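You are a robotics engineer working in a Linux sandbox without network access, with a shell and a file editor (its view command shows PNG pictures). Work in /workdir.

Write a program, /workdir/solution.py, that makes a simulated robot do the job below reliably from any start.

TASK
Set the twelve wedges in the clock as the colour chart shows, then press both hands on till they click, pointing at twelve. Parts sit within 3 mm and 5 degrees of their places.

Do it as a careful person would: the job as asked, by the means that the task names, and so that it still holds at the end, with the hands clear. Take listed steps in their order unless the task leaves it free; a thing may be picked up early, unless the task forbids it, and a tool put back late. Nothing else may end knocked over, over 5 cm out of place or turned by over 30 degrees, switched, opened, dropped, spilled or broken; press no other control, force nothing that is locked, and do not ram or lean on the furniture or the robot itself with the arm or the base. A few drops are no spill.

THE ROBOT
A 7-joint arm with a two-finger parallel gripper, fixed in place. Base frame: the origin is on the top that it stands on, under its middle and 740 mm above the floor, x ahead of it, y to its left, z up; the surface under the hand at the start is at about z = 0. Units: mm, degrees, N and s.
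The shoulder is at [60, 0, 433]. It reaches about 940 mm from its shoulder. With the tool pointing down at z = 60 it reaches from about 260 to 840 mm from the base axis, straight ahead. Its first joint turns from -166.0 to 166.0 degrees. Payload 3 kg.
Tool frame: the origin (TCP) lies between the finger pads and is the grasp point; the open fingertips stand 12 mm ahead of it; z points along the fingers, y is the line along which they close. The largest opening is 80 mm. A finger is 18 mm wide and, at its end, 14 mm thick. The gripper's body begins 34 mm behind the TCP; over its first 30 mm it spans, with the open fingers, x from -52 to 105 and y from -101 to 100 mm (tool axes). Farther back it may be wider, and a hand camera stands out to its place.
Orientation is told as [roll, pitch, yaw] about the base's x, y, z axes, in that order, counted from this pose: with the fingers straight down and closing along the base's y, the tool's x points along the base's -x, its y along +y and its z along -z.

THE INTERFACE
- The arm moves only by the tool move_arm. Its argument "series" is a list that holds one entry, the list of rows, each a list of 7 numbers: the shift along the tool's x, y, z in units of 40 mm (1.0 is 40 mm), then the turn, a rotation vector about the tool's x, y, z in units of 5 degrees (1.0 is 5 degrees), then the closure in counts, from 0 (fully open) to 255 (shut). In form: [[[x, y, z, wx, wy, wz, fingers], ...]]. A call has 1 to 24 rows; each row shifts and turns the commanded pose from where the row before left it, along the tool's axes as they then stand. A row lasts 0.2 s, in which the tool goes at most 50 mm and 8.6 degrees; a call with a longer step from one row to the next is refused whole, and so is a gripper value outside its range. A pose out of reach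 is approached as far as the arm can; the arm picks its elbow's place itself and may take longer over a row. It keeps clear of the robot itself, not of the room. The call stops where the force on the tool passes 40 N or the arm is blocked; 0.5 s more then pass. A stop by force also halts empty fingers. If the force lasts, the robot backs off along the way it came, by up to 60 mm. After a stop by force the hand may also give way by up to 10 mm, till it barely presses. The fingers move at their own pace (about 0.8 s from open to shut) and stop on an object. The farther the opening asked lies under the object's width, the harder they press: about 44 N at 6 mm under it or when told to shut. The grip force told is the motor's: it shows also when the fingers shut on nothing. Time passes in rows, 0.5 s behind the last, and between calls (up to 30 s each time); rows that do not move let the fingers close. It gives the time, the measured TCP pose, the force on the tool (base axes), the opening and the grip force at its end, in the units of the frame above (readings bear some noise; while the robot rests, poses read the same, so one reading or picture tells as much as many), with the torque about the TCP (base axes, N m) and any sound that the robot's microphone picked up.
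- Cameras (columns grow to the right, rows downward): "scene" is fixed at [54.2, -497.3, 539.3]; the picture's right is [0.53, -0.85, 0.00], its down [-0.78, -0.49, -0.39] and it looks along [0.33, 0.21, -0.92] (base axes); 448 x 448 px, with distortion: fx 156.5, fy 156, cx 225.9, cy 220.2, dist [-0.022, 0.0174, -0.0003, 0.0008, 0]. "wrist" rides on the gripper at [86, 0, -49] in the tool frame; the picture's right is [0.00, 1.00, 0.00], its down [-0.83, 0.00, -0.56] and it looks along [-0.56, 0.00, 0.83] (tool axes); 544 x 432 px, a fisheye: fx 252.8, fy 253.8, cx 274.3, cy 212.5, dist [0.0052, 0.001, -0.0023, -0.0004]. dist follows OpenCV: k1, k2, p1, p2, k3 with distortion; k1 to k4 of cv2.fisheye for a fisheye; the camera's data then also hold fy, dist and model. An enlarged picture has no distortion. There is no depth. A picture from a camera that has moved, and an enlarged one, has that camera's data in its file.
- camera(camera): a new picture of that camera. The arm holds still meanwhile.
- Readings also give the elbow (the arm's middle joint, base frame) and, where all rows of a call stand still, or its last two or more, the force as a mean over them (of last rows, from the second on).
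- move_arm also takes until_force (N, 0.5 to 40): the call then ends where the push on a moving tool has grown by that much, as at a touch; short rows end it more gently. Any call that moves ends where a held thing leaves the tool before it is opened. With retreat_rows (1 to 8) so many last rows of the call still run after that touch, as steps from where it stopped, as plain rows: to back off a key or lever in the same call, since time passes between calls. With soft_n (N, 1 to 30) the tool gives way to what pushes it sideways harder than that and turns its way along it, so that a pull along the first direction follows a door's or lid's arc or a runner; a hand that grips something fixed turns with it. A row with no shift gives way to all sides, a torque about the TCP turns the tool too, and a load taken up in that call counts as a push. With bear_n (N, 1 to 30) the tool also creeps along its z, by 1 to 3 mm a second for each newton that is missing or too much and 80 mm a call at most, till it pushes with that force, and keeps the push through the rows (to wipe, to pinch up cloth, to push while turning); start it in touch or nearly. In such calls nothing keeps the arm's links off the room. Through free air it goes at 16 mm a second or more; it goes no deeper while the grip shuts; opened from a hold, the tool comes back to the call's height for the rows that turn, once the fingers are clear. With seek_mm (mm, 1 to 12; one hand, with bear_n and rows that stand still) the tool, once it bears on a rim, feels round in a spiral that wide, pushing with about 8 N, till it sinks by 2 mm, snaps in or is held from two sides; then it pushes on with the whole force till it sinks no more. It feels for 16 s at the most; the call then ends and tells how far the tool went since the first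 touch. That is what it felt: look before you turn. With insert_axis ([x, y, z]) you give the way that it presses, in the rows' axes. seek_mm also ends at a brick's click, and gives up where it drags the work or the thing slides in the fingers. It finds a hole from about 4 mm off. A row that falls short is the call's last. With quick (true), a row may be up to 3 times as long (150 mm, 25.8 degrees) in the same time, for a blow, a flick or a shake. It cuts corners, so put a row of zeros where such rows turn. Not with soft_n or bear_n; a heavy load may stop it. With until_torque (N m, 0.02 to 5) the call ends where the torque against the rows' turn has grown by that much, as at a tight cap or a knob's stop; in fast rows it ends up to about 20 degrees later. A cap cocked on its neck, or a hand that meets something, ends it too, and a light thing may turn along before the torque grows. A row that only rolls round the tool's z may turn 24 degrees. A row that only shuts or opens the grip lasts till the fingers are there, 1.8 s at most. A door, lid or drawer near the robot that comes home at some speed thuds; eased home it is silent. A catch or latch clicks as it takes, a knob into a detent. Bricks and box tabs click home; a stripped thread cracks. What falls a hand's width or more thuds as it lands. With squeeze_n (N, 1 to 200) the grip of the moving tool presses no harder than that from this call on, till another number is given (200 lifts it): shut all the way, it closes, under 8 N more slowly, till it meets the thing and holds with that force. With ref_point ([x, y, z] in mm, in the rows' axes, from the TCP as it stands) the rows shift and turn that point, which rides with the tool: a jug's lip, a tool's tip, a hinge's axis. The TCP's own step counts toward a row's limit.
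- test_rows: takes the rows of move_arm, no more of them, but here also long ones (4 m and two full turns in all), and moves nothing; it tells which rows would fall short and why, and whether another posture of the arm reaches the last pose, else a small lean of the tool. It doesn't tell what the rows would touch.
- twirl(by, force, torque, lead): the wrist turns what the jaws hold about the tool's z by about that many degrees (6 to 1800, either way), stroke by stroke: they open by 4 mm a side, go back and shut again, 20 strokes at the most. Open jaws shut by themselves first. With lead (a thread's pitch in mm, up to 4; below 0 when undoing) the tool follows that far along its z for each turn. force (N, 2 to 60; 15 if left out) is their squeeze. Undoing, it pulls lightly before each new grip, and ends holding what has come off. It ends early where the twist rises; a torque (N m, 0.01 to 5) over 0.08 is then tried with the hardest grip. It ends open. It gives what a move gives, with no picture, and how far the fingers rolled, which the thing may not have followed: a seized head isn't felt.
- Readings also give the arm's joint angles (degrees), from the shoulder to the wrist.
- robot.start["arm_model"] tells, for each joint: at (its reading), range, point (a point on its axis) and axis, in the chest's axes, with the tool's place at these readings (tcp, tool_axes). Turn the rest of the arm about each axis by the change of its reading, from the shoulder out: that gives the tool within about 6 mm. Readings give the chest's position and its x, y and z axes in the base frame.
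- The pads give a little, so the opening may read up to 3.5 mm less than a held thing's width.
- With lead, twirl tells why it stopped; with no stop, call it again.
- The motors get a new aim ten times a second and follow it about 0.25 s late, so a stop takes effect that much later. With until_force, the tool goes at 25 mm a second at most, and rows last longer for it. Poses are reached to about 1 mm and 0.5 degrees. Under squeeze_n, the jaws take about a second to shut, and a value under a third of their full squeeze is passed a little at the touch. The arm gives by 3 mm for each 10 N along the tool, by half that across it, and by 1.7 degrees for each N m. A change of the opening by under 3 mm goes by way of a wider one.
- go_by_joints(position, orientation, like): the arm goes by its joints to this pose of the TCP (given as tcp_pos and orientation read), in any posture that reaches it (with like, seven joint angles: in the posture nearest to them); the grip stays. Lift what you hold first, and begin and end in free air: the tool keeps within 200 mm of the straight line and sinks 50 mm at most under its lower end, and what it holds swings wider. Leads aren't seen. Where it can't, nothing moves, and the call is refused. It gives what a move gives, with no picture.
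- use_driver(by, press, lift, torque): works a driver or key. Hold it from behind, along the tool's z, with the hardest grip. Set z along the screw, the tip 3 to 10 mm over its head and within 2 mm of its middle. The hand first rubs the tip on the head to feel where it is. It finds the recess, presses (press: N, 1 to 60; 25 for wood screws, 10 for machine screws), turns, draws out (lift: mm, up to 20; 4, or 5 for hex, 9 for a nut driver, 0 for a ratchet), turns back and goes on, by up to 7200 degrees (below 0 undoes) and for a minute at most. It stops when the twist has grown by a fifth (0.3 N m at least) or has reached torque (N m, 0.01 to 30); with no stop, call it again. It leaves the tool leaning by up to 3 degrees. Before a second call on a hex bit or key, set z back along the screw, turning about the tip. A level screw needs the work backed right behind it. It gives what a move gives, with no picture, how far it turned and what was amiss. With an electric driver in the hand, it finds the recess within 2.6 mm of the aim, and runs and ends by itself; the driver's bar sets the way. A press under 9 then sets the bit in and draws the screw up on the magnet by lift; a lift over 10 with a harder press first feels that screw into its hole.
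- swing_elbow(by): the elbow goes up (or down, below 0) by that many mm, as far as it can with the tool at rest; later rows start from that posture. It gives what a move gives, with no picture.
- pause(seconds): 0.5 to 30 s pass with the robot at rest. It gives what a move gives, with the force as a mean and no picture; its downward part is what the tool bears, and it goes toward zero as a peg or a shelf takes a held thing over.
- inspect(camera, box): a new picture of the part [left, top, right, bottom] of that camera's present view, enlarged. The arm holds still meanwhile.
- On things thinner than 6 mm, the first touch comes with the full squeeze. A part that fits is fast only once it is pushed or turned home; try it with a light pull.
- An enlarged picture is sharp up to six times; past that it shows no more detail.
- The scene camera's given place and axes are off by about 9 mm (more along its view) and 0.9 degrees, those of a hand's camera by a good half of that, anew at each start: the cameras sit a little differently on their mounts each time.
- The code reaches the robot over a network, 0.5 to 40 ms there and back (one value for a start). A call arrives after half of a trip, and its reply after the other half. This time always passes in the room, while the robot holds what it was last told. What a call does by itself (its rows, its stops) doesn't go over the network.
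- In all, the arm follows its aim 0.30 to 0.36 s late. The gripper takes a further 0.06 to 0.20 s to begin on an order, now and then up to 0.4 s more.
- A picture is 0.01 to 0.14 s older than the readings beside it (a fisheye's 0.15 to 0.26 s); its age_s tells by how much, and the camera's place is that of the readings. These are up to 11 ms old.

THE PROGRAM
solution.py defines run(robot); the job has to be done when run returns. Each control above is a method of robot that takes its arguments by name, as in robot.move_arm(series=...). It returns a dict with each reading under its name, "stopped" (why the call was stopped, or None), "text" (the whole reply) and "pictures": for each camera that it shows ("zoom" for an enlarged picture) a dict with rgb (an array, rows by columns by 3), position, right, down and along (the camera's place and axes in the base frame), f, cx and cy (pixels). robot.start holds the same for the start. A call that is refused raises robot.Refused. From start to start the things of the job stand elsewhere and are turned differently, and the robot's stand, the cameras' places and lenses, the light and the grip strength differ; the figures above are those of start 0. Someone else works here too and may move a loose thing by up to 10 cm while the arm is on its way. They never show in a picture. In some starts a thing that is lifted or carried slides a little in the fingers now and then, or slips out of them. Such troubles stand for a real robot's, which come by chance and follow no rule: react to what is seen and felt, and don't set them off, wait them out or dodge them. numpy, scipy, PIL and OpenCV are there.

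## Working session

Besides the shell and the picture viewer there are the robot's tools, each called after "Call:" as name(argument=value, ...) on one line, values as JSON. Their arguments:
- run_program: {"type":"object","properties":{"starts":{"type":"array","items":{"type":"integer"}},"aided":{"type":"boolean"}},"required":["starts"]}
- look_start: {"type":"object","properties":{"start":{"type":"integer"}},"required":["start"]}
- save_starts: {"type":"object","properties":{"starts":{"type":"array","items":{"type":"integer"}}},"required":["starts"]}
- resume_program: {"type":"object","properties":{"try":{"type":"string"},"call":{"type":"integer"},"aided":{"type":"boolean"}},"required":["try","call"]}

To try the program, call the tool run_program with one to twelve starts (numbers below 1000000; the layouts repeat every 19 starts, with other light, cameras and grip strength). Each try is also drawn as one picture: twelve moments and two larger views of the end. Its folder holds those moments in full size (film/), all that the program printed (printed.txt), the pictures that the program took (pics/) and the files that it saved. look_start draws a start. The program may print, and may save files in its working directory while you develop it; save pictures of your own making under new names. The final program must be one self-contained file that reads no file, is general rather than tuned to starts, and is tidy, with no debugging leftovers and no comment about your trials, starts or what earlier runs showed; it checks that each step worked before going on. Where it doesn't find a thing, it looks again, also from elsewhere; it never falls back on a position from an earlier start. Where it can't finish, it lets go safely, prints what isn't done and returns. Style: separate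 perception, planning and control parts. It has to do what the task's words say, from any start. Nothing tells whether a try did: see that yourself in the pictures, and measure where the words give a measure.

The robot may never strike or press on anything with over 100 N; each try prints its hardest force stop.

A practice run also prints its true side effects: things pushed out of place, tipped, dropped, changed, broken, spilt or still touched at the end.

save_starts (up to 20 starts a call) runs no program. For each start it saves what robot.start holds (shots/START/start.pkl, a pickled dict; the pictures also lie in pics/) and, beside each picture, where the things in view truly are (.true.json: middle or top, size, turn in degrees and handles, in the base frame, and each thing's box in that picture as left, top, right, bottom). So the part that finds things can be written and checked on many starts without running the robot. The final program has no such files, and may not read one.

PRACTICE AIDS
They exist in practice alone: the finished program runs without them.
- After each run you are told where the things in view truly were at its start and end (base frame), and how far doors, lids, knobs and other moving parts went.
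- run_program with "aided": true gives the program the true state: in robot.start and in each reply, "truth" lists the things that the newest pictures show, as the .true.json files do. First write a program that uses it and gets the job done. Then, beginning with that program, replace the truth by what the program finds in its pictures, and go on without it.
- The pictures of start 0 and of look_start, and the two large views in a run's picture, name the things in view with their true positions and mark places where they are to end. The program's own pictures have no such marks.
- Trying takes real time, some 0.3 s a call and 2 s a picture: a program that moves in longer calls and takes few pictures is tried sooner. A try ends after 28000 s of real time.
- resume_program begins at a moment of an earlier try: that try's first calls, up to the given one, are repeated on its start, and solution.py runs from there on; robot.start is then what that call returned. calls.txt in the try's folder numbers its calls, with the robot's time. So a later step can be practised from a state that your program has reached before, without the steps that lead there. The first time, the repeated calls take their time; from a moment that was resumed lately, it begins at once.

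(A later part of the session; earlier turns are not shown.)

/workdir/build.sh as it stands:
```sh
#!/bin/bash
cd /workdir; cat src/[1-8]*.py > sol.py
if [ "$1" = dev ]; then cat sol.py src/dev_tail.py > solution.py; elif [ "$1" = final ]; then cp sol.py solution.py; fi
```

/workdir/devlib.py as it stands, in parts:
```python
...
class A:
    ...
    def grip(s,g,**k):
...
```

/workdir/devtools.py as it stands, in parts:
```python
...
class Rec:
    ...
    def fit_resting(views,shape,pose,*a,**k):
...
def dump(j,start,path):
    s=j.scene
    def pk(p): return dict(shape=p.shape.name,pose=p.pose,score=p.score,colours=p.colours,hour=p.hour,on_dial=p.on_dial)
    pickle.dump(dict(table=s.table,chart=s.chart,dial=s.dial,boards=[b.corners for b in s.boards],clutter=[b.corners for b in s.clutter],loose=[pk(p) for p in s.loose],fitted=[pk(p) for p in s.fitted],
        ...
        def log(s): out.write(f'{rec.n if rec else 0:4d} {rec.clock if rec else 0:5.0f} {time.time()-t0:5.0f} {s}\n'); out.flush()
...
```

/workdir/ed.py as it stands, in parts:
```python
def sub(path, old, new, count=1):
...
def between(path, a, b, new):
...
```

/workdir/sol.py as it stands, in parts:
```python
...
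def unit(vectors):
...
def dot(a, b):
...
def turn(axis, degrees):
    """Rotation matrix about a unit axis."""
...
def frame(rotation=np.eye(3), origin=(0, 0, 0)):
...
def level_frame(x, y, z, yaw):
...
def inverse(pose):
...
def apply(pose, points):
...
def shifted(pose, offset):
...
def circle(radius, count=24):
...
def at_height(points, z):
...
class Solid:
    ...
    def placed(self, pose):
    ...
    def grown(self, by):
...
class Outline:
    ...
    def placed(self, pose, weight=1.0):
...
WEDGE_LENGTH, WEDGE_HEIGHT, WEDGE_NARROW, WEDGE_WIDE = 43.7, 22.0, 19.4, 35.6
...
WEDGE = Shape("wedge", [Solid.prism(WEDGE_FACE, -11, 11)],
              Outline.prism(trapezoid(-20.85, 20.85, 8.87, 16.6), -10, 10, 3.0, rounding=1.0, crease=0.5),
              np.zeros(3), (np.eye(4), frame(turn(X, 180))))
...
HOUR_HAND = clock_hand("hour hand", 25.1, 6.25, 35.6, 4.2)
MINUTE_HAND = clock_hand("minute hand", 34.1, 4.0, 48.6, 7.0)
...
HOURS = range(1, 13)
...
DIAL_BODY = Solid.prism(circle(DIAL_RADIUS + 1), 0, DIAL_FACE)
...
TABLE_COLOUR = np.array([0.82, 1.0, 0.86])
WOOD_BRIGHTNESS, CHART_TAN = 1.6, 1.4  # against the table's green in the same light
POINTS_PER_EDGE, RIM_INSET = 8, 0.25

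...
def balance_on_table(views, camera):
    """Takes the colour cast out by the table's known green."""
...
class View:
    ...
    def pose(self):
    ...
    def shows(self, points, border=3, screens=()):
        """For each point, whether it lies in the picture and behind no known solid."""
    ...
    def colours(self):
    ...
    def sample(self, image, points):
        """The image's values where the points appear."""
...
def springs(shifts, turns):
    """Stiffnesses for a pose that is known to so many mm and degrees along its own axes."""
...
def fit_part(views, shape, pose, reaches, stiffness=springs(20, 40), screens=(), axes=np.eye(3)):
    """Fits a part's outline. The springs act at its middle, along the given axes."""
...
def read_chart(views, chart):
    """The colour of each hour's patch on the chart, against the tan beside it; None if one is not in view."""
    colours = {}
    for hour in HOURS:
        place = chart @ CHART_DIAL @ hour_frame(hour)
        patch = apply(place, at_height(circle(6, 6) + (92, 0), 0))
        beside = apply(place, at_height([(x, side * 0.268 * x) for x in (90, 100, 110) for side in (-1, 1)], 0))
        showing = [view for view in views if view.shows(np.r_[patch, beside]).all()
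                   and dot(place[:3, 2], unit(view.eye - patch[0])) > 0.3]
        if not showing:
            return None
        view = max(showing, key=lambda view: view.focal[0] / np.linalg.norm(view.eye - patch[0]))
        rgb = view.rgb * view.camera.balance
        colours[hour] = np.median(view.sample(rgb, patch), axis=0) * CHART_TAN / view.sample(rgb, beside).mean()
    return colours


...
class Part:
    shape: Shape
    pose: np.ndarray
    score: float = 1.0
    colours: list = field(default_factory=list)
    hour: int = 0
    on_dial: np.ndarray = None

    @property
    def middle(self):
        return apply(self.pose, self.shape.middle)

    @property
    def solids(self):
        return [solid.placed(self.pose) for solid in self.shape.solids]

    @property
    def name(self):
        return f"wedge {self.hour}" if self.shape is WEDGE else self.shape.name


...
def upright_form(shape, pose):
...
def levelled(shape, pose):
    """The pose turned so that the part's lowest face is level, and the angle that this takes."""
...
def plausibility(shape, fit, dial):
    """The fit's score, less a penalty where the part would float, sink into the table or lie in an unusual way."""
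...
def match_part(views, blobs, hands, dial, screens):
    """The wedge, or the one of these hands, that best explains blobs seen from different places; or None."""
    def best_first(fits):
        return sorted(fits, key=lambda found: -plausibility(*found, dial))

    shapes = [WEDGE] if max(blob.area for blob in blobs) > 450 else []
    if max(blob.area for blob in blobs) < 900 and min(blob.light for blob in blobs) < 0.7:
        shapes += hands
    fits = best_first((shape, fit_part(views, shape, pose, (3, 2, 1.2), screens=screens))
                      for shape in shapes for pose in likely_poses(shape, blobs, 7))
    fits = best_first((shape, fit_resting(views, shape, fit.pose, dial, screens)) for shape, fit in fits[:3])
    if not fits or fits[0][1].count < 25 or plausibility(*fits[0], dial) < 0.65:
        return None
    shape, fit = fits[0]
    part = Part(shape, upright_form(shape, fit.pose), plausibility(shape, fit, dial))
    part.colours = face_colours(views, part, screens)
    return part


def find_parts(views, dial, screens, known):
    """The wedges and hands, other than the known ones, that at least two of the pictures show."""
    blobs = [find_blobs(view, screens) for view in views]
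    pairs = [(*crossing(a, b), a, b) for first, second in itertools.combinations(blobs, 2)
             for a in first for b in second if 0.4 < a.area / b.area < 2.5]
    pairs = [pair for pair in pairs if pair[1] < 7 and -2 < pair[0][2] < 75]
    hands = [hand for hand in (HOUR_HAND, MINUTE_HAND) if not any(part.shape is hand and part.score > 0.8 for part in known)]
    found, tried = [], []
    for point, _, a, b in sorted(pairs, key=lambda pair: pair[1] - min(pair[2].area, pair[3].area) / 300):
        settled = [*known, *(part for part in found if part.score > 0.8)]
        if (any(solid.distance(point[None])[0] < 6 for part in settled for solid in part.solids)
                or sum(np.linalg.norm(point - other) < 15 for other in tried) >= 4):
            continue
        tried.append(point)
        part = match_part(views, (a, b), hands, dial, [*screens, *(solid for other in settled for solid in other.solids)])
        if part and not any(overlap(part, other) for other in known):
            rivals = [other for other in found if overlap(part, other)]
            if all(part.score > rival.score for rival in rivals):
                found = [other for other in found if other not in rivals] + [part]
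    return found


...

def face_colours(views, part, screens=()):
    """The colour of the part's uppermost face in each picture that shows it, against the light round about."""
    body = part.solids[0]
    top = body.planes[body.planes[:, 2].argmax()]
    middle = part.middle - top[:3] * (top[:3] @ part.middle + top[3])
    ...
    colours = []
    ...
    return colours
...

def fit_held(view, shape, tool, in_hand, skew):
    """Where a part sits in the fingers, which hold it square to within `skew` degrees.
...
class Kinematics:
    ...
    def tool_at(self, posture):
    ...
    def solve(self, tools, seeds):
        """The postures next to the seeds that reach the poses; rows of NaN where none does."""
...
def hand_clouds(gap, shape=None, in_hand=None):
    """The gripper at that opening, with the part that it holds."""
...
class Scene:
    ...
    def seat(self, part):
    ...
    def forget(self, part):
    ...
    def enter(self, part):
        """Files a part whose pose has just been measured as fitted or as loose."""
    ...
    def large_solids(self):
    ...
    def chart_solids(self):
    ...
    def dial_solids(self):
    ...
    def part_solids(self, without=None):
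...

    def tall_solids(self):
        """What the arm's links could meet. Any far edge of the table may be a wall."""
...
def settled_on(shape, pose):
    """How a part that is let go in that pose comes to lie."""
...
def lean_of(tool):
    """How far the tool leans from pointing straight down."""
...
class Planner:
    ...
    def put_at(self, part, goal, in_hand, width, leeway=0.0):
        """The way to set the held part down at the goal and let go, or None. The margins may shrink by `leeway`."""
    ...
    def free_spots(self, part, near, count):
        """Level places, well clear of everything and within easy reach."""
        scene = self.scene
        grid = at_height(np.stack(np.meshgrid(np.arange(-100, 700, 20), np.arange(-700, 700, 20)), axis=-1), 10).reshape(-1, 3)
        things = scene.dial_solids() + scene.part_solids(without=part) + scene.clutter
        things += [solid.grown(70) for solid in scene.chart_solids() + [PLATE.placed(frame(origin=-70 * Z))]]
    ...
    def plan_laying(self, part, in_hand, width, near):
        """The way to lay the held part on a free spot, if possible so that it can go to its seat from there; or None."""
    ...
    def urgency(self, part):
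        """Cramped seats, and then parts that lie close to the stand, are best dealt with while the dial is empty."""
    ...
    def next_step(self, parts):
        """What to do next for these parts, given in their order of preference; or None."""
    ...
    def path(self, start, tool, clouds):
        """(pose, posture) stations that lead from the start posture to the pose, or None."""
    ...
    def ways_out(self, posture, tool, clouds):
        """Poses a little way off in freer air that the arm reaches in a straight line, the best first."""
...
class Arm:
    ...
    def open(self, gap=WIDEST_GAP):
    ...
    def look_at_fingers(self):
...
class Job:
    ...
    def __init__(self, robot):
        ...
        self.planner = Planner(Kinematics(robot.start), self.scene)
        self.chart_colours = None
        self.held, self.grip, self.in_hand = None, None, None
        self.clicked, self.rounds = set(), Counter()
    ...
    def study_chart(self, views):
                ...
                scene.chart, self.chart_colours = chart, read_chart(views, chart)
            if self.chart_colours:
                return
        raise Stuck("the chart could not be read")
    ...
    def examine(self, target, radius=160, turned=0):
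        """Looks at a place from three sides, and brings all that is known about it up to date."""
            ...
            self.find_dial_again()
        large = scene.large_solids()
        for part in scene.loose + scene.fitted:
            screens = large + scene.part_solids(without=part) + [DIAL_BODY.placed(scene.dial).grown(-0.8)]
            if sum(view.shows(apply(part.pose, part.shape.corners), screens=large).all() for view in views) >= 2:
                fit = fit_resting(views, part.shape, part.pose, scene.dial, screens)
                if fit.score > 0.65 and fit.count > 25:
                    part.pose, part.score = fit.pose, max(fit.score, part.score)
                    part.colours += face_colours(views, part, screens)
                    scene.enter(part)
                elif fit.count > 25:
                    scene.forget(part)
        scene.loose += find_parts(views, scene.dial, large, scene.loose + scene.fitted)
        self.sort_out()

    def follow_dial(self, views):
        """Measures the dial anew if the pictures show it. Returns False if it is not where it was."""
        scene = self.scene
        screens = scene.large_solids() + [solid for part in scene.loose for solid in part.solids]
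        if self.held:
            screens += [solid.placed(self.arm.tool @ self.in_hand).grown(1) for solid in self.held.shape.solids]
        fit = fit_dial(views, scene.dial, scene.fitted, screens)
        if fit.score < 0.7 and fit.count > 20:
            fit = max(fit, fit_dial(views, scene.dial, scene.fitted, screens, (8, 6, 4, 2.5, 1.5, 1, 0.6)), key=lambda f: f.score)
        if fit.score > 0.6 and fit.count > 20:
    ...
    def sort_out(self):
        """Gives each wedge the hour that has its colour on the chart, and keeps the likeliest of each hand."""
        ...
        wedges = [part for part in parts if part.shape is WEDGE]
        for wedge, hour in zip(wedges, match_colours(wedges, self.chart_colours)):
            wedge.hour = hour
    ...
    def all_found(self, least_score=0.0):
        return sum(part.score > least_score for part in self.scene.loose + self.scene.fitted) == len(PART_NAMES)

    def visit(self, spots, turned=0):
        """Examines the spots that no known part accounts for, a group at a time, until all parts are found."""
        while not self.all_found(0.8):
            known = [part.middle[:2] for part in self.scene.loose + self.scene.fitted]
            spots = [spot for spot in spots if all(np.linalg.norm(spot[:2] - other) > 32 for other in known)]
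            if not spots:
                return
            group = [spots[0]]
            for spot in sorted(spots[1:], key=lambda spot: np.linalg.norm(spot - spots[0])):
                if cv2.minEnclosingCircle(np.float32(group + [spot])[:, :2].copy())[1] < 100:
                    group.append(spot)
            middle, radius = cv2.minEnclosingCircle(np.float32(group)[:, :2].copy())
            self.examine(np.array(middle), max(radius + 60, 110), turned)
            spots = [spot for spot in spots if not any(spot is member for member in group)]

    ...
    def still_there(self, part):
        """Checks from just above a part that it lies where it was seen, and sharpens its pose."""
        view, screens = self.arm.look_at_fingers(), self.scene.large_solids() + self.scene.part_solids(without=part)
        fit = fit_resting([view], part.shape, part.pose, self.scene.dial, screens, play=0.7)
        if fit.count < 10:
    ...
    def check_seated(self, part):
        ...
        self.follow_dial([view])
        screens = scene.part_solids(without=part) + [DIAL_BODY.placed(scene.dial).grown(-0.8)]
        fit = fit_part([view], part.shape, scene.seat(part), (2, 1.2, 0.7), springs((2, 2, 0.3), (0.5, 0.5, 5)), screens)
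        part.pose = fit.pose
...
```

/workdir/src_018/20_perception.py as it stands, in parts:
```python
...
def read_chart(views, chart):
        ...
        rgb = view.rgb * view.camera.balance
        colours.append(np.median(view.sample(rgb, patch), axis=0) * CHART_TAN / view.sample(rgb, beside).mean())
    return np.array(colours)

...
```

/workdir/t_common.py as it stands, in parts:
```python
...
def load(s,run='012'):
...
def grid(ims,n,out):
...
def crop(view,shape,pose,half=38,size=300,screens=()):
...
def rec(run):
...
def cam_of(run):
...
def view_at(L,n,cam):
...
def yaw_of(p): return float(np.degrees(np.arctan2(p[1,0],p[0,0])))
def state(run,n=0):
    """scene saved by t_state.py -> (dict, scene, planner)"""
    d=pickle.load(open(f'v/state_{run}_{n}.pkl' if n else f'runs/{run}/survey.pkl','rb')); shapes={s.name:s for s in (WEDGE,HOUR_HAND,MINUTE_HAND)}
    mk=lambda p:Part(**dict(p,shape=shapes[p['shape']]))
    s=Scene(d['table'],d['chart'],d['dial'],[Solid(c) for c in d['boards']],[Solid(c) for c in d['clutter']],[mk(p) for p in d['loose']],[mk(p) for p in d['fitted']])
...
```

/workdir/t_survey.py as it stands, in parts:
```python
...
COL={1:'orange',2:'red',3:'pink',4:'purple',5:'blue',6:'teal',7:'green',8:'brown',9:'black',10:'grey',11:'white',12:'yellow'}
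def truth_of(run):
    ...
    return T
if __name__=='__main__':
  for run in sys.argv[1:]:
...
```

```bash
cd /workdir && cat > t_col4.py <<'EOF'
import pickle,numpy as np
np.set_printoptions(linewidth=200,suppress=True,precision=2)
D=pickle.load(open('v/colours.pkl','rb'))
print(np.array([[D[r][0][h] for h in range(1,13)] for r in D]).mean(0)); print(np.array([[D[r][0][h] for h in range(1,13)] for r in D]).std(0).max(1))
R=np.concatenate([D[r][1] for r in D]); ch=np.array([[D[r][0][h] for h in range(1,13)] for r in D]).mean(0)
for fish in (0,1):
  for top in (1,0):
    print('fish',fish,'top',top)
    for h in (1,8,9,10,11,3,12):
        m=(R[:,0]==h)&(R[:,2]==fish)&((R[:,3]>0.7) if top else (R[:,3]<0.7)&(R[:,4]>0.3))
        c=R[m,6:9]*R[m,9:12]; clip=(R[m,6:9]>248).any(1)
        print('  ',h,m.sum(),'clip %.2f'%clip.mean(),'max pct',np.percentile(c.max(1),[2,10,30,50,70,90,98]),'min pct',np.percentile(c.min(1),[2,10,30,50,70,90,98]))
EOF
python t_col4.py
```

```text
[[1.91 0.86 0.32]
 [1.55 0.39 0.37]
 [1.91 1.08 1.36]
 [0.94 0.5  1.24]
 [0.4  0.61 1.34]
 [0.35 1.09 1.14]
 [0.67 1.21 0.42]
 [0.83 0.52 0.38]
 [0.4  0.39 0.39]
 [1.09 1.1  1.13]
 [1.99 1.95 1.89]
 [1.92 1.41 0.26]]
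[0.03 0.02 0.05 0.02 0.04 0.02 0.01 0.01 0.02 0.02 0.03 0.03]
fish 0 top 1
   1 72 clip 0.51 max pct [1.28 1.58 1.65 1.79 2.01 2.25 2.29] min pct [0.38 0.54 0.78 0.91 1.01 1.1  1.25]
   8 82 clip 0.01 max pct [1.01 1.03 1.09 1.16 1.23 1.36 1.44] min pct [0.42 0.46 0.55 0.7  0.79 0.99 1.15]
   9 85 clip 0.02 max pct [0.49 0.56 0.65 0.78 0.95 1.33 1.66] min pct [0.48 0.55 0.63 0.75 0.91 1.28 1.63]
   10 70 clip 0.06 max pct [1.16 1.2  1.25 1.33 1.39 1.49 1.58] min pct [1.13 1.16 1.21 1.3  1.34 1.45 1.54]
   11 65 clip 0.68 max pct [1.29 1.33 1.41 1.5  1.62 1.87 1.95] min pct [1.21 1.25 1.32 1.4  1.56 1.83 1.87]
   3 79 clip 0.52 max pct [1.63 1.68 1.77 1.87 2.09 2.24 2.32] min pct [1.25 1.29 1.34 1.4  1.48 1.57 1.62]
   12 69 clip 0.59 max pct [1.38 1.47 1.61 1.67 1.81 1.97 2.12] min pct [0.33 0.49 0.73 0.87 1.03 1.3  1.59]
fish 0 top 0
   1 56 clip 0.02 max pct [0.8  0.87 1.07 1.22 1.35 1.5  1.57] min pct [0.07 0.11 0.13 0.17 0.2  0.24 0.26]
   8 66 clip 0.00 max pct [0.48 0.53 0.58 0.65 0.73 0.79 0.81] min pct [0.12 0.16 0.19 0.22 0.24 0.29 0.33]
   9 69 clip 0.00 max pct [0.26 0.3  0.34 0.39 0.43 0.51 0.58] min pct [0.13 0.15 0.19 0.21 0.23 0.26 0.3 ]
   10 66 clip 0.00 max pct [0.47 0.54 0.62 0.71 0.79 0.97 1.01] min pct [0.41 0.5  0.55 0.62 0.69 0.87 0.95]
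   11 58 clip 0.00 max pct [0.71 0.77 0.85 0.9  0.99 1.11 1.33] min pct [0.58 0.7  0.76 0.82 0.91 1.07 1.14]
   3 58 clip 0.02 max pct [0.88 1.02 1.14 1.26 1.36 1.54 1.62] min pct [0.45 0.52 0.58 0.66 0.7  0.81 0.87]
   12 62 clip 0.02 max pct [0.75 0.78 0.99 1.15 1.29 1.44 1.52] min pct [0.04 0.07 0.11 0.13 0.17 0.22 0.25]
fish 1 top 1
   1 63 clip 0.29 max pct [1.71 1.89 2.13 2.23 2.28 2.41 2.5 ] min pct [0.37 0.39 0.43 0.53 0.63 0.84 0.92]
   8 61 clip 0.00 max pct [0.98 1.01 1.04 1.07 1.13 1.24 1.31] min pct [0.39 0.42 0.48 0.53 0.67 0.82 0.92]
   9 67 clip 0.00 max pct [0.51 0.55 0.61 0.66 0.74 0.86 0.92] min pct [0.49 0.54 0.59 0.64 0.71 0.84 0.91]
   10 60 clip 0.00 max pct [1.18 1.22 1.29 1.35 1.4  1.48 1.54] min pct [1.14 1.18 1.25 1.3  1.36 1.42 1.5 ]
   11 53 clip 0.58 max pct [1.54 1.59 1.7  1.81 1.95 2.07 2.13] min pct [1.46 1.53 1.58 1.72 1.9  1.98 2.05]
   3 68 clip 0.26 max pct [1.81 1.9  2.22 2.26 2.29 2.35 2.41] min pct [1.25 1.27 1.33 1.36 1.4  1.5  1.53]
   12 52 clip 0.37 max pct [1.52 1.64 1.8  1.95 2.09 2.24 2.29] min pct [0.13 0.32 0.5  0.64 0.71 0.88 1.23]
fish 1 top 0
   1 45 clip 0.00 max pct [0.88 1.11 1.26 1.36 1.44 1.54 1.58] min pct [0.1  0.12 0.17 0.22 0.24 0.32 0.43]
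   8 54 clip 0.00 max pct [0.57 0.62 0.65 0.68 0.73 0.77 0.8 ] min pct [0.13 0.17 0.19 0.22 0.26 0.31 0.33]
   9 48 clip 0.00 max pct [0.29 0.32 0.38 0.42 0.48 0.53 0.63] min pct [0.14 0.17 0.2  0.23 0.27 0.31 0.34]
   10 65 clip 0.00 max pct [0.57 0.64 0.69 0.74 0.79 0.91 0.94] min pct [0.5  0.54 0.59 0.65 0.7  0.83 0.89]
   11 28 clip 0.00 max pct [0.74 0.77 0.88 0.9  0.97 1.19 1.34] min pct [0.64 0.69 0.81 0.84 0.89 1.08 1.18]
   3 76 clip 0.00 max pct [0.87 1.04 1.26 1.3  1.39 1.48 1.52] min pct [0.44 0.56 0.65 0.7  0.74 0.79 0.85]
   12 28 clip 0.00 max pct [0.81 0.9  1.06 1.13 1.21 1.37 1.51] min pct [0.07 0.1  0.14 0.16 0.2  0.28 0.39]
```

```bash
cd /workdir && cat > t_col5.py <<'EOF'
import pickle,numpy as np,itertools
from scipy.optimize import linear_sum_assignment
from scipy.special import logsumexp
np.set_printoptions(linewidth=200,suppress=True,precision=2)
D=pickle.load(open('v/colours.pkl','rb'))
def cost(rgb,clipped,top,wanted):
    light,glare=np.meshgrid(np.exp(np.linspace(-3.5,1,46)),np.linspace(0,1.9,39)**2)
    light,glare=light.ravel(),glare.ravel()
    if top: prior=np.exp(-0.5*(np.log(light)/0.25)**2)+0.03*(light<1)*(light>0.25); prior=prior*np.exp(-glare/0.7); sig=0.06
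    else: prior=np.exp(-0.5*(np.log(light/0.2)/0.6)**2-glare/0.1); sig=0.13
    prior/=prior.sum()
    pred=(light[None,:,None]*wanted[:,None,:]**2.2+glare[None,:,None])**(1/2.2)
    err=pred-rgb; err=np.where(clipped,np.minimum(err,0),err)
    return -np.log((prior*np.exp(-0.5*(err**2).sum(2)/sig**2)).sum(1)+1e-4*3**clipped.sum())
for name,sel in (('zoomtop',lambda R:(R[:,2]==0)&(R[:,3]>0.7)),('zoom all',lambda R:(R[:,2]==0)&((R[:,3]>0.7)|(R[:,4]>0.3))),('tops',lambda R:R[:,3]>0.7),('all',lambda R:(R[:,3]>0.7)|(R[:,4]>0.3))):
    out=[]
    for run,(ch,R) in D.items():
        W=np.array([ch[h] for h in range(1,13)])*1.2; C=np.zeros((12,12))
        for r in R[sel(R)]: C[int(r[0])-1]+=cost(r[6:9]*r[9:12],r[6:9]>246,r[3]>0.7,W)
        ok=(linear_sum_assignment(C)[1]==np.arange(12)).all()
        m=min((C[i,j]+C[j,i]-C[i,i]-C[j,j],i+1,j+1) for i in range(12) for j in range(i))
        out.append(('' if ok else 'BAD')+'%.0f:%d/%d'%m+('' if (C.argmin(1)==np.arange(12)).all() else '*'))
    print(name,' '.join(out))
EOF
python t_col5.py
```

```text
zoomtop 30:12/1 BAD-1:12/1* 13:12/5* 20:11/10 8:12/7* 16:12/7 17:12/11* 3:11/3* 6:11/10* 15:10/9* 23:10/9 11:11/10* BAD-3:11/5* 16:12/11 6:11/10* 12:12/11* 20:12/1 5:11/10* 7:11/10*
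zoom all 39:11/10 5:11/10* 23:12/1* 23:11/10 17:11/10* 29:12/1 37:11/10 21:11/3 10:11/10* 35:11/10 37:11/10 19:11/10* BAD-2:11/10* 34:12/1 15:11/10* 17:11/10* 34:12/1 BAD-0:11/10* 10:11/10*
tops 51:12/1 14:11/10* 33:11/10* 34:11/10 35:12/7 45:12/7 46:11/10 33:10/9 20:11/10* 38:10/9 53:10/9 22:11/10* 8:11/10* 38:12/11 27:11/10* 30:11/10 35:11/10* 24:11/10* 26:11/10*
all 67:11/10 26:11/10* 41:11/10* 39:11/10 49:11/10 67:12/1 65:11/10 65:10/9 27:11/10* 68:11/10 71:12/1 30:11/10* 9:11/10* 59:11/10 53:11/10* 43:11/10 52:11/10* 17:11/10* 34:11/10*
```

```bash
cd /workdir && cat > t_col6.py <<'EOF'
import pickle,numpy as np
np.set_printoptions(linewidth=250,suppress=True,precision=2)
D=pickle.load(open('v/colours.pkl','rb'))
for run,(ch,R) in D.items():
    for h in (11,10):
        m=(R[:,0]==h)&(R[:,3]>0.7)
        print(run[4:] if h==11 else '       ',h,' '.join('%s%d-%d:%.2f'%('F' if r[2] else '',r[6:9].min(),r[6:9].max(),(r[6:9]*r[9:12]).mean()) for r in R[m][:9]))
EOF
python t_col6.py
```

```text
start19 11 F250-255:1.69 F254-255:1.55 254-254:1.52 254-254:1.58 247-254:1.65 254-255:1.63
        10 F164-178:1.38 F140-153:1.40 F143-156:1.42 F122-134:1.48 142-156:1.38 146-159:1.35 144-158:1.38 146-159:1.35 153-168:1.41
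start20 11 F211-233:2.07 F213-234:1.99 F243-254:1.77 226-233:1.38 236-243:1.36 223-230:1.42 236-245:1.84
        10 F131-139:1.41 F104-108:1.24 174-191:1.41 169-180:1.30 180-188:1.20
start21 11 F213-223:1.87 F224-233:1.89 231-240:1.55 252-254:1.56 238-247:1.56 224-232:1.55
        10 F88-89:1.29 F92-93:1.30 F99-101:1.40 130-131:1.41 126-129:1.48 117-118:1.32 112-113:1.31 115-117:1.33
start22 11 F250-254:1.82 F248-254:1.83 F247-255:1.83 254-255:1.36 253-254:1.45 254-254:1.46
        10 F113-121:1.31 164-173:1.19 141-147:1.16 147-156:1.41
start23 11 F254-255:1.65 F221-223:2.00 F205-206:2.01 F220-221:1.99 254-255:1.68 254-254:1.29 254-255:1.25
        10 F135-150:1.38 F148-165:1.44 F92-103:1.48 167-182:1.49 191-205:1.26
start24 11 F207-240:2.10 F208-238:2.03 F199-229:2.07 254-254:1.71 248-250:1.75 250-252:1.80
        10 F105-114:1.24 F108-118:1.20 F114-125:1.22 146-158:1.20 159-171:1.16 157-171:1.18
start25 11 F218-254:2.00 F219-254:1.95 F254-254:1.73 248-254:1.33 248-255:1.35 241-254:1.39
        10 F153-168:1.32 F180-198:1.31 F160-176:1.46 218-242:1.33 192-212:1.23 196-217:1.30 239-254:1.29 202-223:1.40 222-248:1.50
start26 11 F245-254:1.94 F254-255:1.76 254-254:1.21 254-254:1.32
        10 F143-147:1.53 F218-223:1.39 F172-175:1.27 F135-137:1.24 214-218:1.22 213-217:1.19 243-248:1.36 223-233:1.39 242-248:1.32
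start27 11 F227-236:1.71 F250-254:1.66 F248-254:1.74 247-254:1.29 248-254:1.40 238-247:1.30 242-252:1.31
        10 F97-100:1.35 F120-124:1.38 F111-114:1.25 169-174:1.35 159-162:1.28 156-158:1.23
start28 11 F225-233:2.06 F217-226:2.04 235-244:1.86 234-241:1.85 224-231:1.85
        10 F94-99:1.15 F99-106:1.16 F119-130:1.40 144-156:1.50 134-145:1.29 117-125:1.10 117-124:1.14
start29 11 F224-245:1.96 F216-237:1.93 232-251:1.91 243-255:1.87 224-245:1.89 209-229:1.93
        10 F102-103:1.25 F111-112:1.28 F117-118:1.32 F123-124:1.36 108-109:1.24 107-108:1.28 117-118:1.32 118-119:1.32
start30 11 F254-254:1.54 F254-255:1.50 F243-247:1.64 254-254:1.41 254-255:1.53 245-250:1.63 254-254:1.50 254-254:1.50
        10 F166-170:1.38 F181-184:1.35 F185-191:1.42 192-197:1.46 164-168:1.38 181-187:1.54
start31 11 F237-255:1.67 F234-254:1.68 F213-231:1.72 236-255:1.29 223-247:1.37 229-254:1.35 236-254:1.49
        10 F117-120:1.16 F116-119:1.20 F123-127:1.28 169-173:1.22 167-171:1.17 162-166:1.32
start32 11 F254-254:1.58 F254-254:1.31 254-254:1.49 254-254:1.37 252-254:1.47
        10 F165-166:1.27 F111-112:1.27 F150-150:1.39 F137-138:1.38 153-154:1.38 183-187:1.34 161-162:1.30 146-147:1.24
start33 11 F236-243:1.57 F238-244:1.58 229-236:1.25 250-254:1.29 231-238:1.33 248-254:1.32 F235-242:1.59 F252-252:1.91 F252-255:1.55
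        10 F127-130:1.33 F143-145:1.27 F136-138:1.29 162-164:1.23 171-174:1.21 180-184:1.35 F146-149:1.30 F136-138:1.27 F121-123:1.34
start34 11 F250-254:1.60 F238-254:1.82 F225-254:2.00
        10 F146-155:1.58 F172-183:1.49 F145-156:1.37 181-192:1.36 172-183:1.38 188-205:1.58
start35 11 F240-244:1.64 F254-255:1.54 F229-240:1.93 254-255:1.27 252-254:1.35 254-254:1.35
        10 F152-155:1.35 F140-142:1.19 206-211:1.22 211-213:1.16 197-199:1.18 215-220:1.31
start36 11 F246-254:1.68 F246-254:1.58 237-245:1.63 239-247:1.62 254-254:1.58 226-233:1.65 236-239:1.75
        10 F136-138:1.17 F132-134:1.16 F143-145:1.22 123-127:1.26 124-127:1.15 122-124:1.18
start37 11 F247-255:1.70 F254-254:1.56 F243-254:1.77 234-254:1.43 220-240:1.38 236-254:1.39 254-254:1.35
        10 F132-149:1.38 F129-145:1.33 F115-128:1.25 163-181:1.19 160-178:1.19 161-176:1.36
```

```bash
cd /workdir && sed -i 's/>246/>200/' t_col5.py && python t_col5.py; python tv.py 021_start34 | grep -E "find_parts|examine|search" | cut -c1-260; python tv.py 021_start33 | grep -E "find_parts|examine|search" | cut -c1-260
```

```text
zoomtop 29:11/3 12:11/3 20:12/5 19:11/3 3:12/1* 22:12/7 BAD-3:11/3* BAD-3:11/3* 17:11/10 15:10/9 23:10/9 15:11/3 14:10/9 13:11/3 18:11/10* 10:11/3* BAD-6:11/3* 18:10/9 18:12/11*
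zoom all 39:11/10 26:11/10 32:12/1 23:11/10 16:11/10* 31:9/7 20:11/3 10:11/10 21:11/10 45:10/9 35:12/1 24:11/10 19:11/10 33:12/1 27:11/10 16:11/10* 17:11/10 18:11/10 24:11/10
tops 54:11/10 42:11/10 49:12/11 34:11/10 33:12/7 48:12/7 26:11/3 20:11/3 37:11/10 38:10/9 49:12/1 32:11/10 37:12/7 38:12/11 51:12/7 34:11/10 17:11/3 35:10/9 35:12/11
all 67:11/10 54:11/10 58:11/10 39:11/10 51:11/10 69:11/7 52:11/10 44:11/10 44:11/10 80:11/10 64:12/1 41:11/10 47:11/10 59:11/10 84:11/10 47:11/10 43:11/10 35:11/10 51:11/10
29 >examine [298.1 490.8] 150.59 0 <found wed.93 wed.90 wed.94 wed.88 hou.95 wed.85
38 >examine [138. 611.] 110 0 <found wed.90
47 >examine [377.2 -181.9] 156.37 0 <found wed.67 wed.95 wed.87 wed.97 min.89
57 >examine [216. -56.5] 110 0 <found wed.92 wed.92
66 >examine [447. 182.] 110 0 <found 
75 >examine [225. -550.] 110 0 <found 
85 >examine [462. 782.] 110 0 <found 
29 >examine [271.5 543.5] 148.0 0 <found wed.86 wed.87 wed.91 wed.80 hou.88
38 >examine [297. 374.] 128.54 0 <found wed.83 wed.86
47 >examine [370.5 -178.] 154.02 0 <found wed.94 wed.86 min.87
56 >examine [235.5 -56.5] 149.12 0 <found wed.88 wed.96
65 >examine [84. -223.] 110 0 <found wed.80
74 >examine [432. 170.] 110 0 <found 
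84 >examine [225. -556.] 110 0 <found 
108 >examine [165. -22.] 110 35 <found wed.71
118 >examine [225. -553.] 110 35 <found 
128 >examine [335.8 175.8] 159.63 35 <found 
```

```bash
cd /workdir && cat > t_y.py <<'EOF'
from t_survey import *
ims=[]
for run,col,rng in (('021_start34','white',range(47,66)),('021_start33','green',list(range(56,66))+list(range(108,118)))):
    d,s,P=state(run); T=truth_of(run); L=rec(run); cam=cam_of(run)
    t=T[col+' wedge']; p=min(s.loose,key=lambda p:np.linalg.norm(p.middle-t['centre'])); print(t,p.middle,yaw_of(p.pose)-90,p.pose[:3,2])
    row=[]
    for n in rng:
        if L[n][0]=='inspect':
            v=view_at(L,n,cam); row.append(crop(v,WEDGE,p.pose,50,250))
    ims+=row+[row[0]*0]*(6-len(row))
grid(ims,6,'v/a.png')
EOF
python t_y.py
```

```text
{'name': 'white wedge', 'centre': [184.0, -202.0, 19.0], 'size': [36.0, 44.0, 22.0], 'yaw': -131.0, 'tilt': 0, 'foot_top_z': [8.0, 30.0]} [ 186.   -212.12   19.  ] -30.794941131686883 [ 0. -0.  1.]
{'name': 'green wedge', 'centre': [167.0, -20.0, 14.0], 'size': [36.0, 44.0, 22.0], 'yaw': -87.0, 'tilt': 90, 'foot_top_z': [-8.0, 35.0]} [166.29 -18.81  15.13] -176.0910754055691 [-1.   -0.06  0.02]
```

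View /workdir/v/a.png

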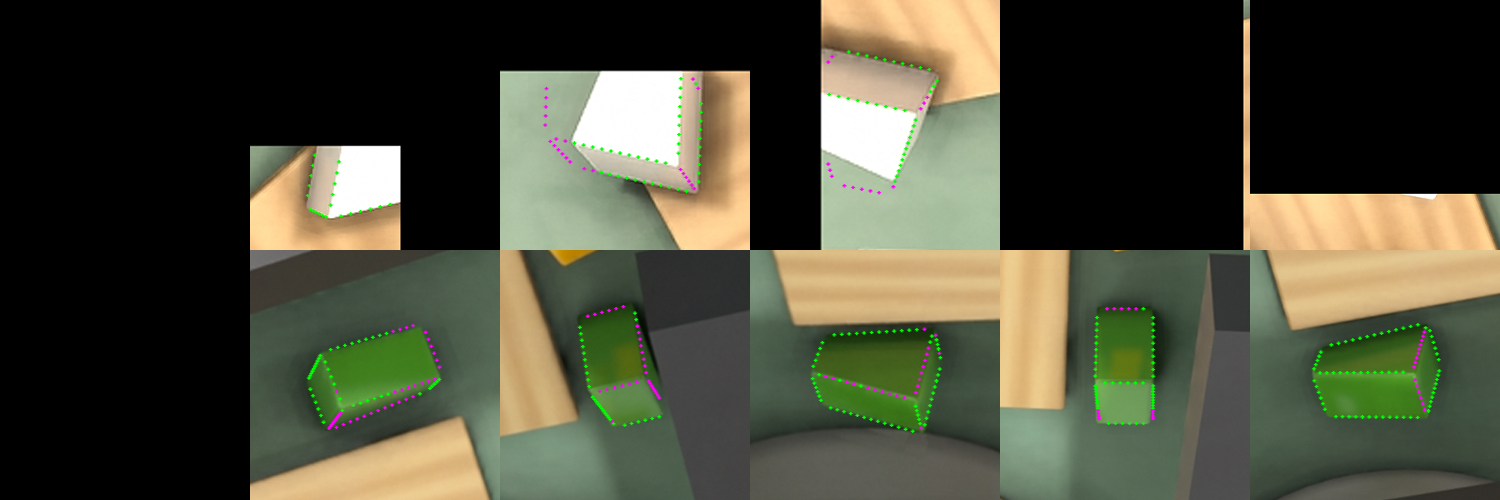

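```bash
cd /workdir && cat ed.py && cat > e2.py <<'EOF'
from ed import *
sub(P,"WOOD_BRIGHTNESS, CHART_TAN = 1.6, 1.4  # against the table's green in the same light\nPOINTS_PER_EDGE, RIM_INSET = 8, 0.25",
"WOOD_BRIGHTNESS, CHART_TAN = 1.6, 1.68  # against the table's green in the same light\nGAMMA, CLIPPED = 2.2, 200  # a value this high may have been cut off\nPOINTS_PER_EDGE, RIM_INSET = 8, 0.25\nSURE = 0.8  # the score from which a part's pose is beyond doubt")
sub(P,'''    """The colour of each hour's patch on the chart, against the tan beside it; None if one is not in view."""
    colours = {}''','''    """The colours of the chart's patches from one to twelve, against the tan beside them; None if one is not in view."""
    colours = []''')
sub(P,'''        colours[hour] = np.median(view.sample(rgb, patch), axis=0) * CHART_TAN / view.sample(rgb, beside).mean()
    return colours''','''        colours.append(np.median(view.sample(rgb, patch), axis=0) * CHART_TAN / view.sample(rgb, beside).mean())
    return np.array(colours)''')
sub(P,"    colours: list = field(default_factory=list)\n","    colour_costs: np.ndarray = None\n")
sub(P,'''    part = Part(shape, upright_form(shape, fit.pose), plausibility(shape, fit, dial))
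    part.colours = face_colours(views, part, screens)
    return part


def find_parts(views, dial, screens, known):
    """The wedges and hands, other than the known ones, that at least two of the pictures show."""''','''    score = min(plausibility(shape, fit, dial), 1 if shown_twice(views, shape, fit.pose) else SURE - 0.1)
    return Part(shape, upright_form(shape, fit.pose), score)


def shown_twice(views, shape, pose, screens=()):
    return sum(view.shows(apply(pose, shape.corners), screens=screens).all() for view in views) >= 2


def find_parts(views, dial, screens, known, doubtful):
    """The parts, other than the known ones, that two of the pictures show; with the doubtful ones that none betters."""''')
sub(P,"if not any(part.shape is hand and part.score > 0.8 for part in known)]\n    found, tried = [], []","if not any(part.shape is hand for part in known)]\n    found, tried = list(doubtful), []")
sub(P,"for part in found if part.score > 0.8)]","for part in found if part.score >= SURE)]")
between(P,"def face_colours(","def fit_held(",'''def face_colours(view, wedge, screens):
    """For each face in view: its colour against the light round about, its clipped channels, and whether it looks up."""
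    levels = view.sample(view.colours.ground_light, wedge.middle + at_height(np.r_[circle(38), circle(50)], -WEDGE_HEIGHT / 2))
    level = np.percentile(levels[levels > 0.3], 70) if (levels > 0.3).sum() > 8 else 1.0
    body = wedge.solids[0]
    for plane in body.planes:
        corners = body.corners[np.abs(body.corners @ plane[:3] + plane[3]) < 0.1]
        middle = corners.mean(axis=0)
        points = np.r_[corners + middle, (corners + 3 * middle) / 2] / 2
        seen = view.shows(points, screens=screens)
        if seen.sum() > 3 and plane[:3] @ unit(view.eye - middle) > 0.3:
            rgb = np.median(view.sample(view.rgb, points[seen]), axis=0)
            yield rgb * view.camera.balance / (view.colours.exposure * level), rgb > CLIPPED, plane[2] > 0.7


def face_costs(rgb, clipped, looks_up, wanted):
    """How unlikely each wanted colour is to look like this, over all the light and glare that such a face may get."""
    light, glare = (grid.reshape(-1, 1) for grid in np.meshgrid(np.exp(np.linspace(-3.5, 1, 46)), np.linspace(0, 1.9, 39) ** 2))
    if looks_up:
        shaded = 0.03 * (light > 0.25) * (light < 1)
        odds, noise = (np.exp(-0.5 * (np.log(light) / 0.25) ** 2) + shaded) * np.exp(-glare / 0.7), 0.06
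    else:
        odds, noise = np.exp(-0.5 * (np.log(light / 0.2) / 0.6) ** 2 - glare / 0.1), 0.13
    errors = (light * wanted[:, None] ** GAMMA + glare) ** (1 / GAMMA) - rgb
    errors = np.where(clipped, np.minimum(errors, 0), errors) / noise
    return -np.log(np.exp(-0.5 * dot(errors, errors)) @ odds[:, 0] / odds.sum() + 1e-4 * 3 ** clipped.sum())


def weigh_colours(views, wedge, screens, wanted):
    """Adds what the pictures that show the wedge in its present place say against each wanted colour."""
    costs = np.zeros(len(wanted)) if wedge.colour_costs is None else wedge.colour_costs
    for view in views:
        if fit_part([view], WEDGE, wedge.pose, (), screens=screens).score > 0.5:
            costs = costs + sum(face_costs(*face, wanted) for face in face_colours(view, wedge, screens))
    wedge.colour_costs = costs - costs.min()


def match_colours(wedges):
    """For each wedge, the hour whose colour it has, each hour used once. Of too many, the most doubtful get 0."""
    costs, hours = [wedge.colour_costs - 100 * wedge.score for wedge in wedges], [0] * len(wedges)
    for row, column in zip(*linear_sum_assignment(np.reshape(costs, (len(wedges), len(HOURS))))):
        hours[row] = HOURS[column]
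    return hours


''')
sub(C,"        self.chart_colours = None\n","        self.chart_colours, self.overviews = None, []\n")
sub(C,"            if self.chart_colours:\n","            if self.chart_colours is not None:\n")
sub(C,"        scene = self.scene\n        screens = scene.chart_solids() + scene.dial_solids()\n","        scene, self.overviews = self.scene, views\n        screens = scene.chart_solids() + scene.dial_solids()\n")
between(C,"        large = scene.large_solids()\n        for part in scene.loose + scene.fitted:","    def follow_dial(",'''        for part in scene.loose + scene.fitted:
            if shown_twice(views, part.shape, part.pose, scene.large_solids()):
                self.measure_again(part, views)
        sure = [part for part in scene.loose if part.score >= SURE]
        doubtful = [part for part in scene.loose if part.score < SURE]
        scene.loose = sure + find_parts(views, scene.dial, scene.large_solids(), sure + scene.fitted, doubtful)
        for part in scene.loose + scene.fitted:
            if part.shape is WEDGE:
                earlier = self.overviews if part.colour_costs is None else []
                weigh_colours(views + earlier, part, scene.screens_for(part), self.chart_colours)
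        self.sort_out()

    def measure_again(self, part, views):
        """Sharpens a part's pose, or forgets the part if the pictures show that it is not there."""
        fit = fit_resting(views, part.shape, part.pose, self.scene.dial, self.scene.screens_for(part))
        if fit.count > 25 and fit.score > 0.65:
            part.pose, part.score = fit.pose, max(fit.score, SURE if part.score >= SURE else 0)
            self.scene.enter(part)
        elif fit.count > 25:
            self.scene.forget(part)

''')
sub(C,"match_colours(wedges, self.chart_colours)","match_colours(wedges)")
sub(C,"return sum(part.score > least_score for","return sum(part.score >= least_score for")
sub(C,'''until all parts are found."""
        while not self.all_found(0.8):''','''until all parts are found."""
        checked = []
        while not self.all_found(SURE):''')
sub(C,'''            if not spots:
                return
            group = [spots[0]]''','''            if not spots:
                doubtful = [part.middle for part in self.scene.loose
                            if part.score < SURE and all(np.linalg.norm(part.middle - place) > 40 for place in checked)]
                if not doubtful:
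                    return
                checked.append(doubtful[0])
                self.examine(doubtful[0], 110, turned - 25)
                continue
            group = [spots[0]]''')
sub(N,'''    def tall_solids(self):''','''    def screens_for(self, part):
        """What may hide the part from the camera."""
        return self.large_solids() + self.part_solids(without=part) + [DIAL_BODY.placed(self.dial).grown(-0.8)]

    def tall_solids(self):''')
sub(C,'''        view, screens = self.arm.look_at_fingers(), self.scene.large_solids() + self.scene.part_solids(without=part)
        fit = fit_resting([view], part.shape, part.pose, self.scene.dial, screens, play=0.7)''','''        view, scene = self.arm.look_at_fingers(), self.scene
        fit = fit_resting([view], part.shape, part.pose, scene.dial, scene.screens_for(part), play=0.7)''')
sub(C,'''        screens = scene.part_solids(without=part) + [DIAL_BODY.placed(scene.dial).grown(-0.8)]
        fit = fit_part([view], part.shape, scene.seat(part), (2, 1.2, 0.7), springs((2, 2, 0.3), (0.5, 0.5, 5)), screens)''','''        stiffness = springs((2, 2, 0.3), (0.5, 0.5, 5))
        fit = fit_part([view], part.shape, scene.seat(part), (2, 1.2, 0.7), stiffness, scene.screens_for(part))''')
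sub('devtools.py','colours=p.colours,','colour_costs=p.colour_costs,')
sub('t_common.py',"mk=lambda p:Part(**dict(p,shape=shapes[p['shape']]))","mk=lambda p:Part(**{k:v for k,v in dict(p,shape=shapes[p['shape']]).items() if k!='colours'})")
EOF
python e2.py && ./build.sh && cat > t_col7.py <<'EOF'
from t_survey import *
S=[];S2=[]
for run in sys.argv[1:]:
    d,s,P=state(run); T=truth_of(run); L=rec(run); cam=cam_of(run)
    vs=[view_at(L,n,cam) for n in range(1,len(L)) if L[n][0] in('inspect','camera')]
    ov=[v for v in vs if v.fisheye is not None][:5]; balance_on_table(ov,cam); zs=[v for v in vs if v.fisheye is None][4:]
    W=np.array([d['chart_colours'][h] for h in HOURS])*1.2; Cs=[]; t0=time.time()
    for h in HOURS:
        t=T[COL[h]+' wedge']; p=min(s.loose,key=lambda p:np.linalg.norm(p.middle-t['centre']))
        weigh_colours(zs+ov,p,s.screens_for(p),W); Cs.append(p.colour_costs)
        for v in ov:
            f=fit_part([v],WEDGE,p.pose,(),screens=s.screens_for(p))
            if f.count>10: S.append(f.score); S2.append(fit_part([v],WEDGE,shifted(p.pose,[20,15,0])@frame(turn(Z,40)),(),screens=s.screens_for(p)).score)
    C=np.array(Cs); m=min((C[i,j]+C[j,i]-C[i,i]-C[j,j],i+1,j+1) for i in range(12) for j in range(i))
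    print(run,(linear_sum_assignment(C)[1]==np.arange(12)).all(),'%.0f:%d/%d'%m,'own %.1f'%np.diag(C).max(),'%.1fs'%(time.time()-t0))
print(np.percentile(S,[1,5,10,25,50,90]),np.percentile(S2,[50,75,90,95,99]))
EOF
python t_col7.py $(ls runs | grep -E '^02[01]_')
```

```text
def sub(path, old, new, count=1):
    s=open(path).read(); assert old in s, (path, old[:60]); open(path,'w').write(s.replace(old,new,count))
def between(path, a, b, new):
    s=open(path).read(); i=s.index(a); j=s.index(b,i) if b else len(s); open(path,'w').write(s[:i]+new+s[j:])
G,P,N,C='src/10_geometry.py','src/20_perception.py','src/30_planning.py','src/40_control.py'
020_start19 True 66:11/10 own 0.0 1.9s
020_start20 True 66:11/10 own 0.0 1.4s
020_start21 True 57:11/10 own 0.0 1.5s
020_start22 True 66:11/10 own 0.0 1.7s
020_start23 True 63:12/1 own 0.0 2.1s
020_start24 True 74:2/1 own 0.0 2.1s
020_start25 True 52:11/10 own 0.0 2.5s
020_start26 True 47:11/10 own 0.0 2.4s
020_start27 True 58:11/10 own 0.0 2.2s
020_start28 True 82:8/2 own 0.0 2.3s
021_start29 True 75:12/1 own 0.0 1.9s
021_start30 True 48:11/10 own 0.0 1.8s
021_start31 True 48:11/10 own 0.0 1.8s
021_start32 True 70:11/10 own 0.0 1.5s
021_start33 True 67:11/10 own 0.0 1.6s
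021_start34 True 51:11/10 own 0.0 1.9s
021_start35 True 50:11/10 own 0.0 2.0s
021_start36 True 35:11/10 own 0.0 1.7s
021_start37 True 51:11/10 own 0.0 2.2s
[0.53 0.65 0.71 0.79 0.87 0.95] [0.22 0.27 0.32 0.34 0.42]
```

```bash
cd /workdir
cat > t_plan.py <<'EOF'
from t_survey import *
import os
def scene_of(layout):
    run=('020' if layout<10 else '021')+f'_start{19+layout}'
    f=f'v/truth_{run}.pkl'
    if not os.path.exists(f): pickle.dump(truth_of(run),open(f,'wb'))
    T=pickle.load(open(f,'rb')); d,s,P=state(run)
    for h in HOURS:
        t=T[COL[h]+' wedge']; p=min((p for p in s.loose if p.shape is WEDGE),key=lambda p:np.linalg.norm(p.middle-t['centre'])); p.hour=h
        if np.linalg.norm(p.middle-t['centre'])>4: p.pose=level_frame(*t['centre'],t['yaw']+90)
    return d,s,P
def simulate(d,s,P,verbose=False,disturb=None):
    posture=d['posture']; rounds=Counter(); log=[]; n=0; t0=time.process_time(); legs=0
    def go(tool,clouds):
        nonlocal posture,legs
        st=P.path(posture,tool,clouds)
        if st is None:
            for g in P.ways_out(posture,P.kinematics.tool_at(posture),clouds)[:1]:
                posture=P.kinematics.solve([g],[posture])[0]; st=P.path(posture,tool,clouds); log.append('(backoff)')
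        if st is None: log.append('NOPATH'); P.failures+=[tool]*2; return False
        posture=st[-1][1]; legs+=len(st); return True
    def slide(*tools):
        nonlocal posture
        for t in tools:
            q=P.kinematics.solve([t],[posture])[0]
            if np.isnan(q).any(): log.append('NOSLIDE')
            else: posture=q
    for shape in (WEDGE,HOUR_HAND,MINUTE_HAND):
        while True:
            if disturb: disturb(n,s,log)
            parts=[p for p in s.loose if p.shape is shape and rounds[p.name]<8]
            if not parts: break
            parts.sort(key=lambda p:(rounds[p.name]//4,-P.urgency(p),p.hour))
            t1=time.process_time(); step=P.next_step(parts); n+=1
            if step is None or n>40: return False,log+['STUCK '+','.join(p.name for p in parts)],time.process_time()-t0
            p,pick=step.part,step.pick; rounds[p.name]+=1; nm=str(p.hour) if p.shape is WEDGE else p.name[0]
            if not go(pick.before,hand_clouds(80)): continue
            slide(pick.tool,shifted(pick.tool,pick.lift)); ih=inverse(pick.grip.tool); s.forget(p); w=pick.grip.width; cl=hand_clouds(w,p.shape,ih); put=None
            if step.to_seat:
                goal=min((s.seat(p)@y for y in p.shape.symmetries),key=lambda g:lean_of(g@inverse(ih)))
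                put=P.put_at(p,goal,ih,w,leeway=1.2)
                if put and go(put.above,cl):
                    slide(put.tool,put.above); p.pose=upright_form(p.shape,goal); s.enter(p)
                    kind='' if p.shape is not WEDGE or w>43 else 't' if w==22 else 's'
                    log.append(nm+kind+(f'[{step.cost:.0f} {lean_of(pick.tool):.0f}>{lean_of(put.tool):.0f}]' if step.cost>28 or verbose else '')); continue
                log.append('NOSEAT')
            for _ in range(4):
                put=P.plan_laying(p,ih,w,pick.tool[:3,3])
                if put and go(put.above,cl): break
            else: return False,log+['NOLAY '+nm],time.process_time()-t0
            slide(put.tool,put.above); tilt=levelled(p.shape,put.tool@ih)[1]; p.pose=upright_form(p.shape,settled_on(p.shape,put.tool@ih)); s.enter(p)
            log.append(f'shift{nm}[{step.cost:.0f} w{w:.0f} l{lean_of(pick.tool):.0f} t{tilt:.0f} up{p.pose[2,2]:.1f}]')
    return len(s.fitted)==14,log,time.process_time()-t0
if __name__=='__main__':
    for l in sys.argv[1:]:
        ok,log,t=simulate(*scene_of(int(l))); print(l,ok,'%.0fs'%t,' '.join(log),flush=True)
EOF
export OMP_NUM_THREADS=1 OPENBLAS_NUM_THREADS=1; (timeout 560 python t_plan.py 0 2 4 6 8 10 12 14 16 18 > v/p0.txt 2>&1 &  timeout 560 python t_plan.py 1 3 5 7 9 11 13 15 17 > v/p1.txt 2>&1; wait); sort -n v/p0.txt v/p1.txt
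```

```text
0 True 34s 7[46 38>37] 2 3 4 5 6 9 10 11 12 8[28 15>15] 1[30 15>15] h m
1 True 75s 8s[61 30>30] shift7[15 w44 l30 t0 up1.0] 7s[74 22>23] 1 2 3 4 5 6 9 12[48 45>45] 10 11s[81 7>8] h m
2 True 45s 6s[55 0>0] 7s[76 7>8] 5[37 30>30] 1[33 30>30] 3 4 8 9 10 11 12 2s[50 0>0] h m
3 True 26s 1 2 3 6 7 5 8 9 11 12 4[29 23>22] 10[40 23>38] h m
4 True 31s 5s[44 0>0] shift7[68 w36 l38 t0 up1.0] 1 2 3 4 6 7 8 9 10 11 12s[70 30>30] h[31 2>23] m[47 7>7]
5 False 52s 6s[48 8>8] 5[45 30>30] 1 2 3 4 8 9 10 11 12 STUCK wedge 7
6 True 23s 4s[56 23>23] 5[37 37>37] 7s[63 30>30] 11s[65 30>30] 1 2 3 6 8 9 10 12 h[40 10>23] m
7 False 23s 7s[62 30>30] 12[32 30>30] 1 2 3 4 5 6 8 9 10 11 h STUCK minute hand
8 False 72s 6s[56 8>22] 5s[81 30>15] 12[39 38>38] 1 4 7 9 10 11[33 23>22] 8s[58 0>0] 3 2s[61 13>0] STUCK hour hand
9 True 33s 5s[60 0>0] 7s[63 30>30] 1 3 4 6 8 9 10 11 12 2[36 15>15] h m
10 True 45s shift1[47 w35 l38 t0 up1.0] 1s[80 15>15] 2s[72 8>8] 3 4 5 6 7 8 9 10 11 12[29 7>8] h m
11 True 40s shift4[72 w36 l49 t8 up1.0] 1 3 4 5 6 7 9 10 11 12 8[30 23>23] 2s[72 23>23] h m[42 15>15]
12 False 74s shift12[30 w44 l33 t8 up1.0] 12s[60 23>22] 11s[77 30>30] 1 3 4 5 shift7[86 w36 l31 t15 up1.0] 6 7 8 9 10 2s[66 0>0] h STUCK minute hand
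13 True 51s shift1[14 w44 l30 t0 up1.0] 1s[60 23>23] 3 4 5 6 7 8 9 11 12 2[34 0>0] 10s[62 0>0] h m
14 False 52s 5s[61 30>30] shift6[10 w44 l8 t0 up1.0] 6s[72 0>0] shift12[37 w44 l47 t8 up1.0] 1 2 3 8 9 10 4 12 11[39 30>30] STUCK wedge 7
15 True 41s 5s[64 8>7] 6[43 45>45] 1 2 3 4 8 9 10 11[28 23>22] 12[31 0>0] shift7[19 w44 l38 t0 up1.0] 7 h m
16 True 37s 6s[57 0>0] 5[36 30>30] shift7[44 w44 l52 t0 up1.0] 12[29 8>7] 1 3 4 7 8 9 10 11 2s[61 18>8] h m
17 True 37s 1 3 5 6 7 9 10 11 12 8[36 30>30] 4[39 15>15] 2s[70 22>23] h m
18 True 54s 5s[56 0>0] 6s[72 9>22] 1 3 4 7 shift12[72 w36 l47 t8 up1.0] 8 9 10 11 12 2s[56 0>0] h m
```

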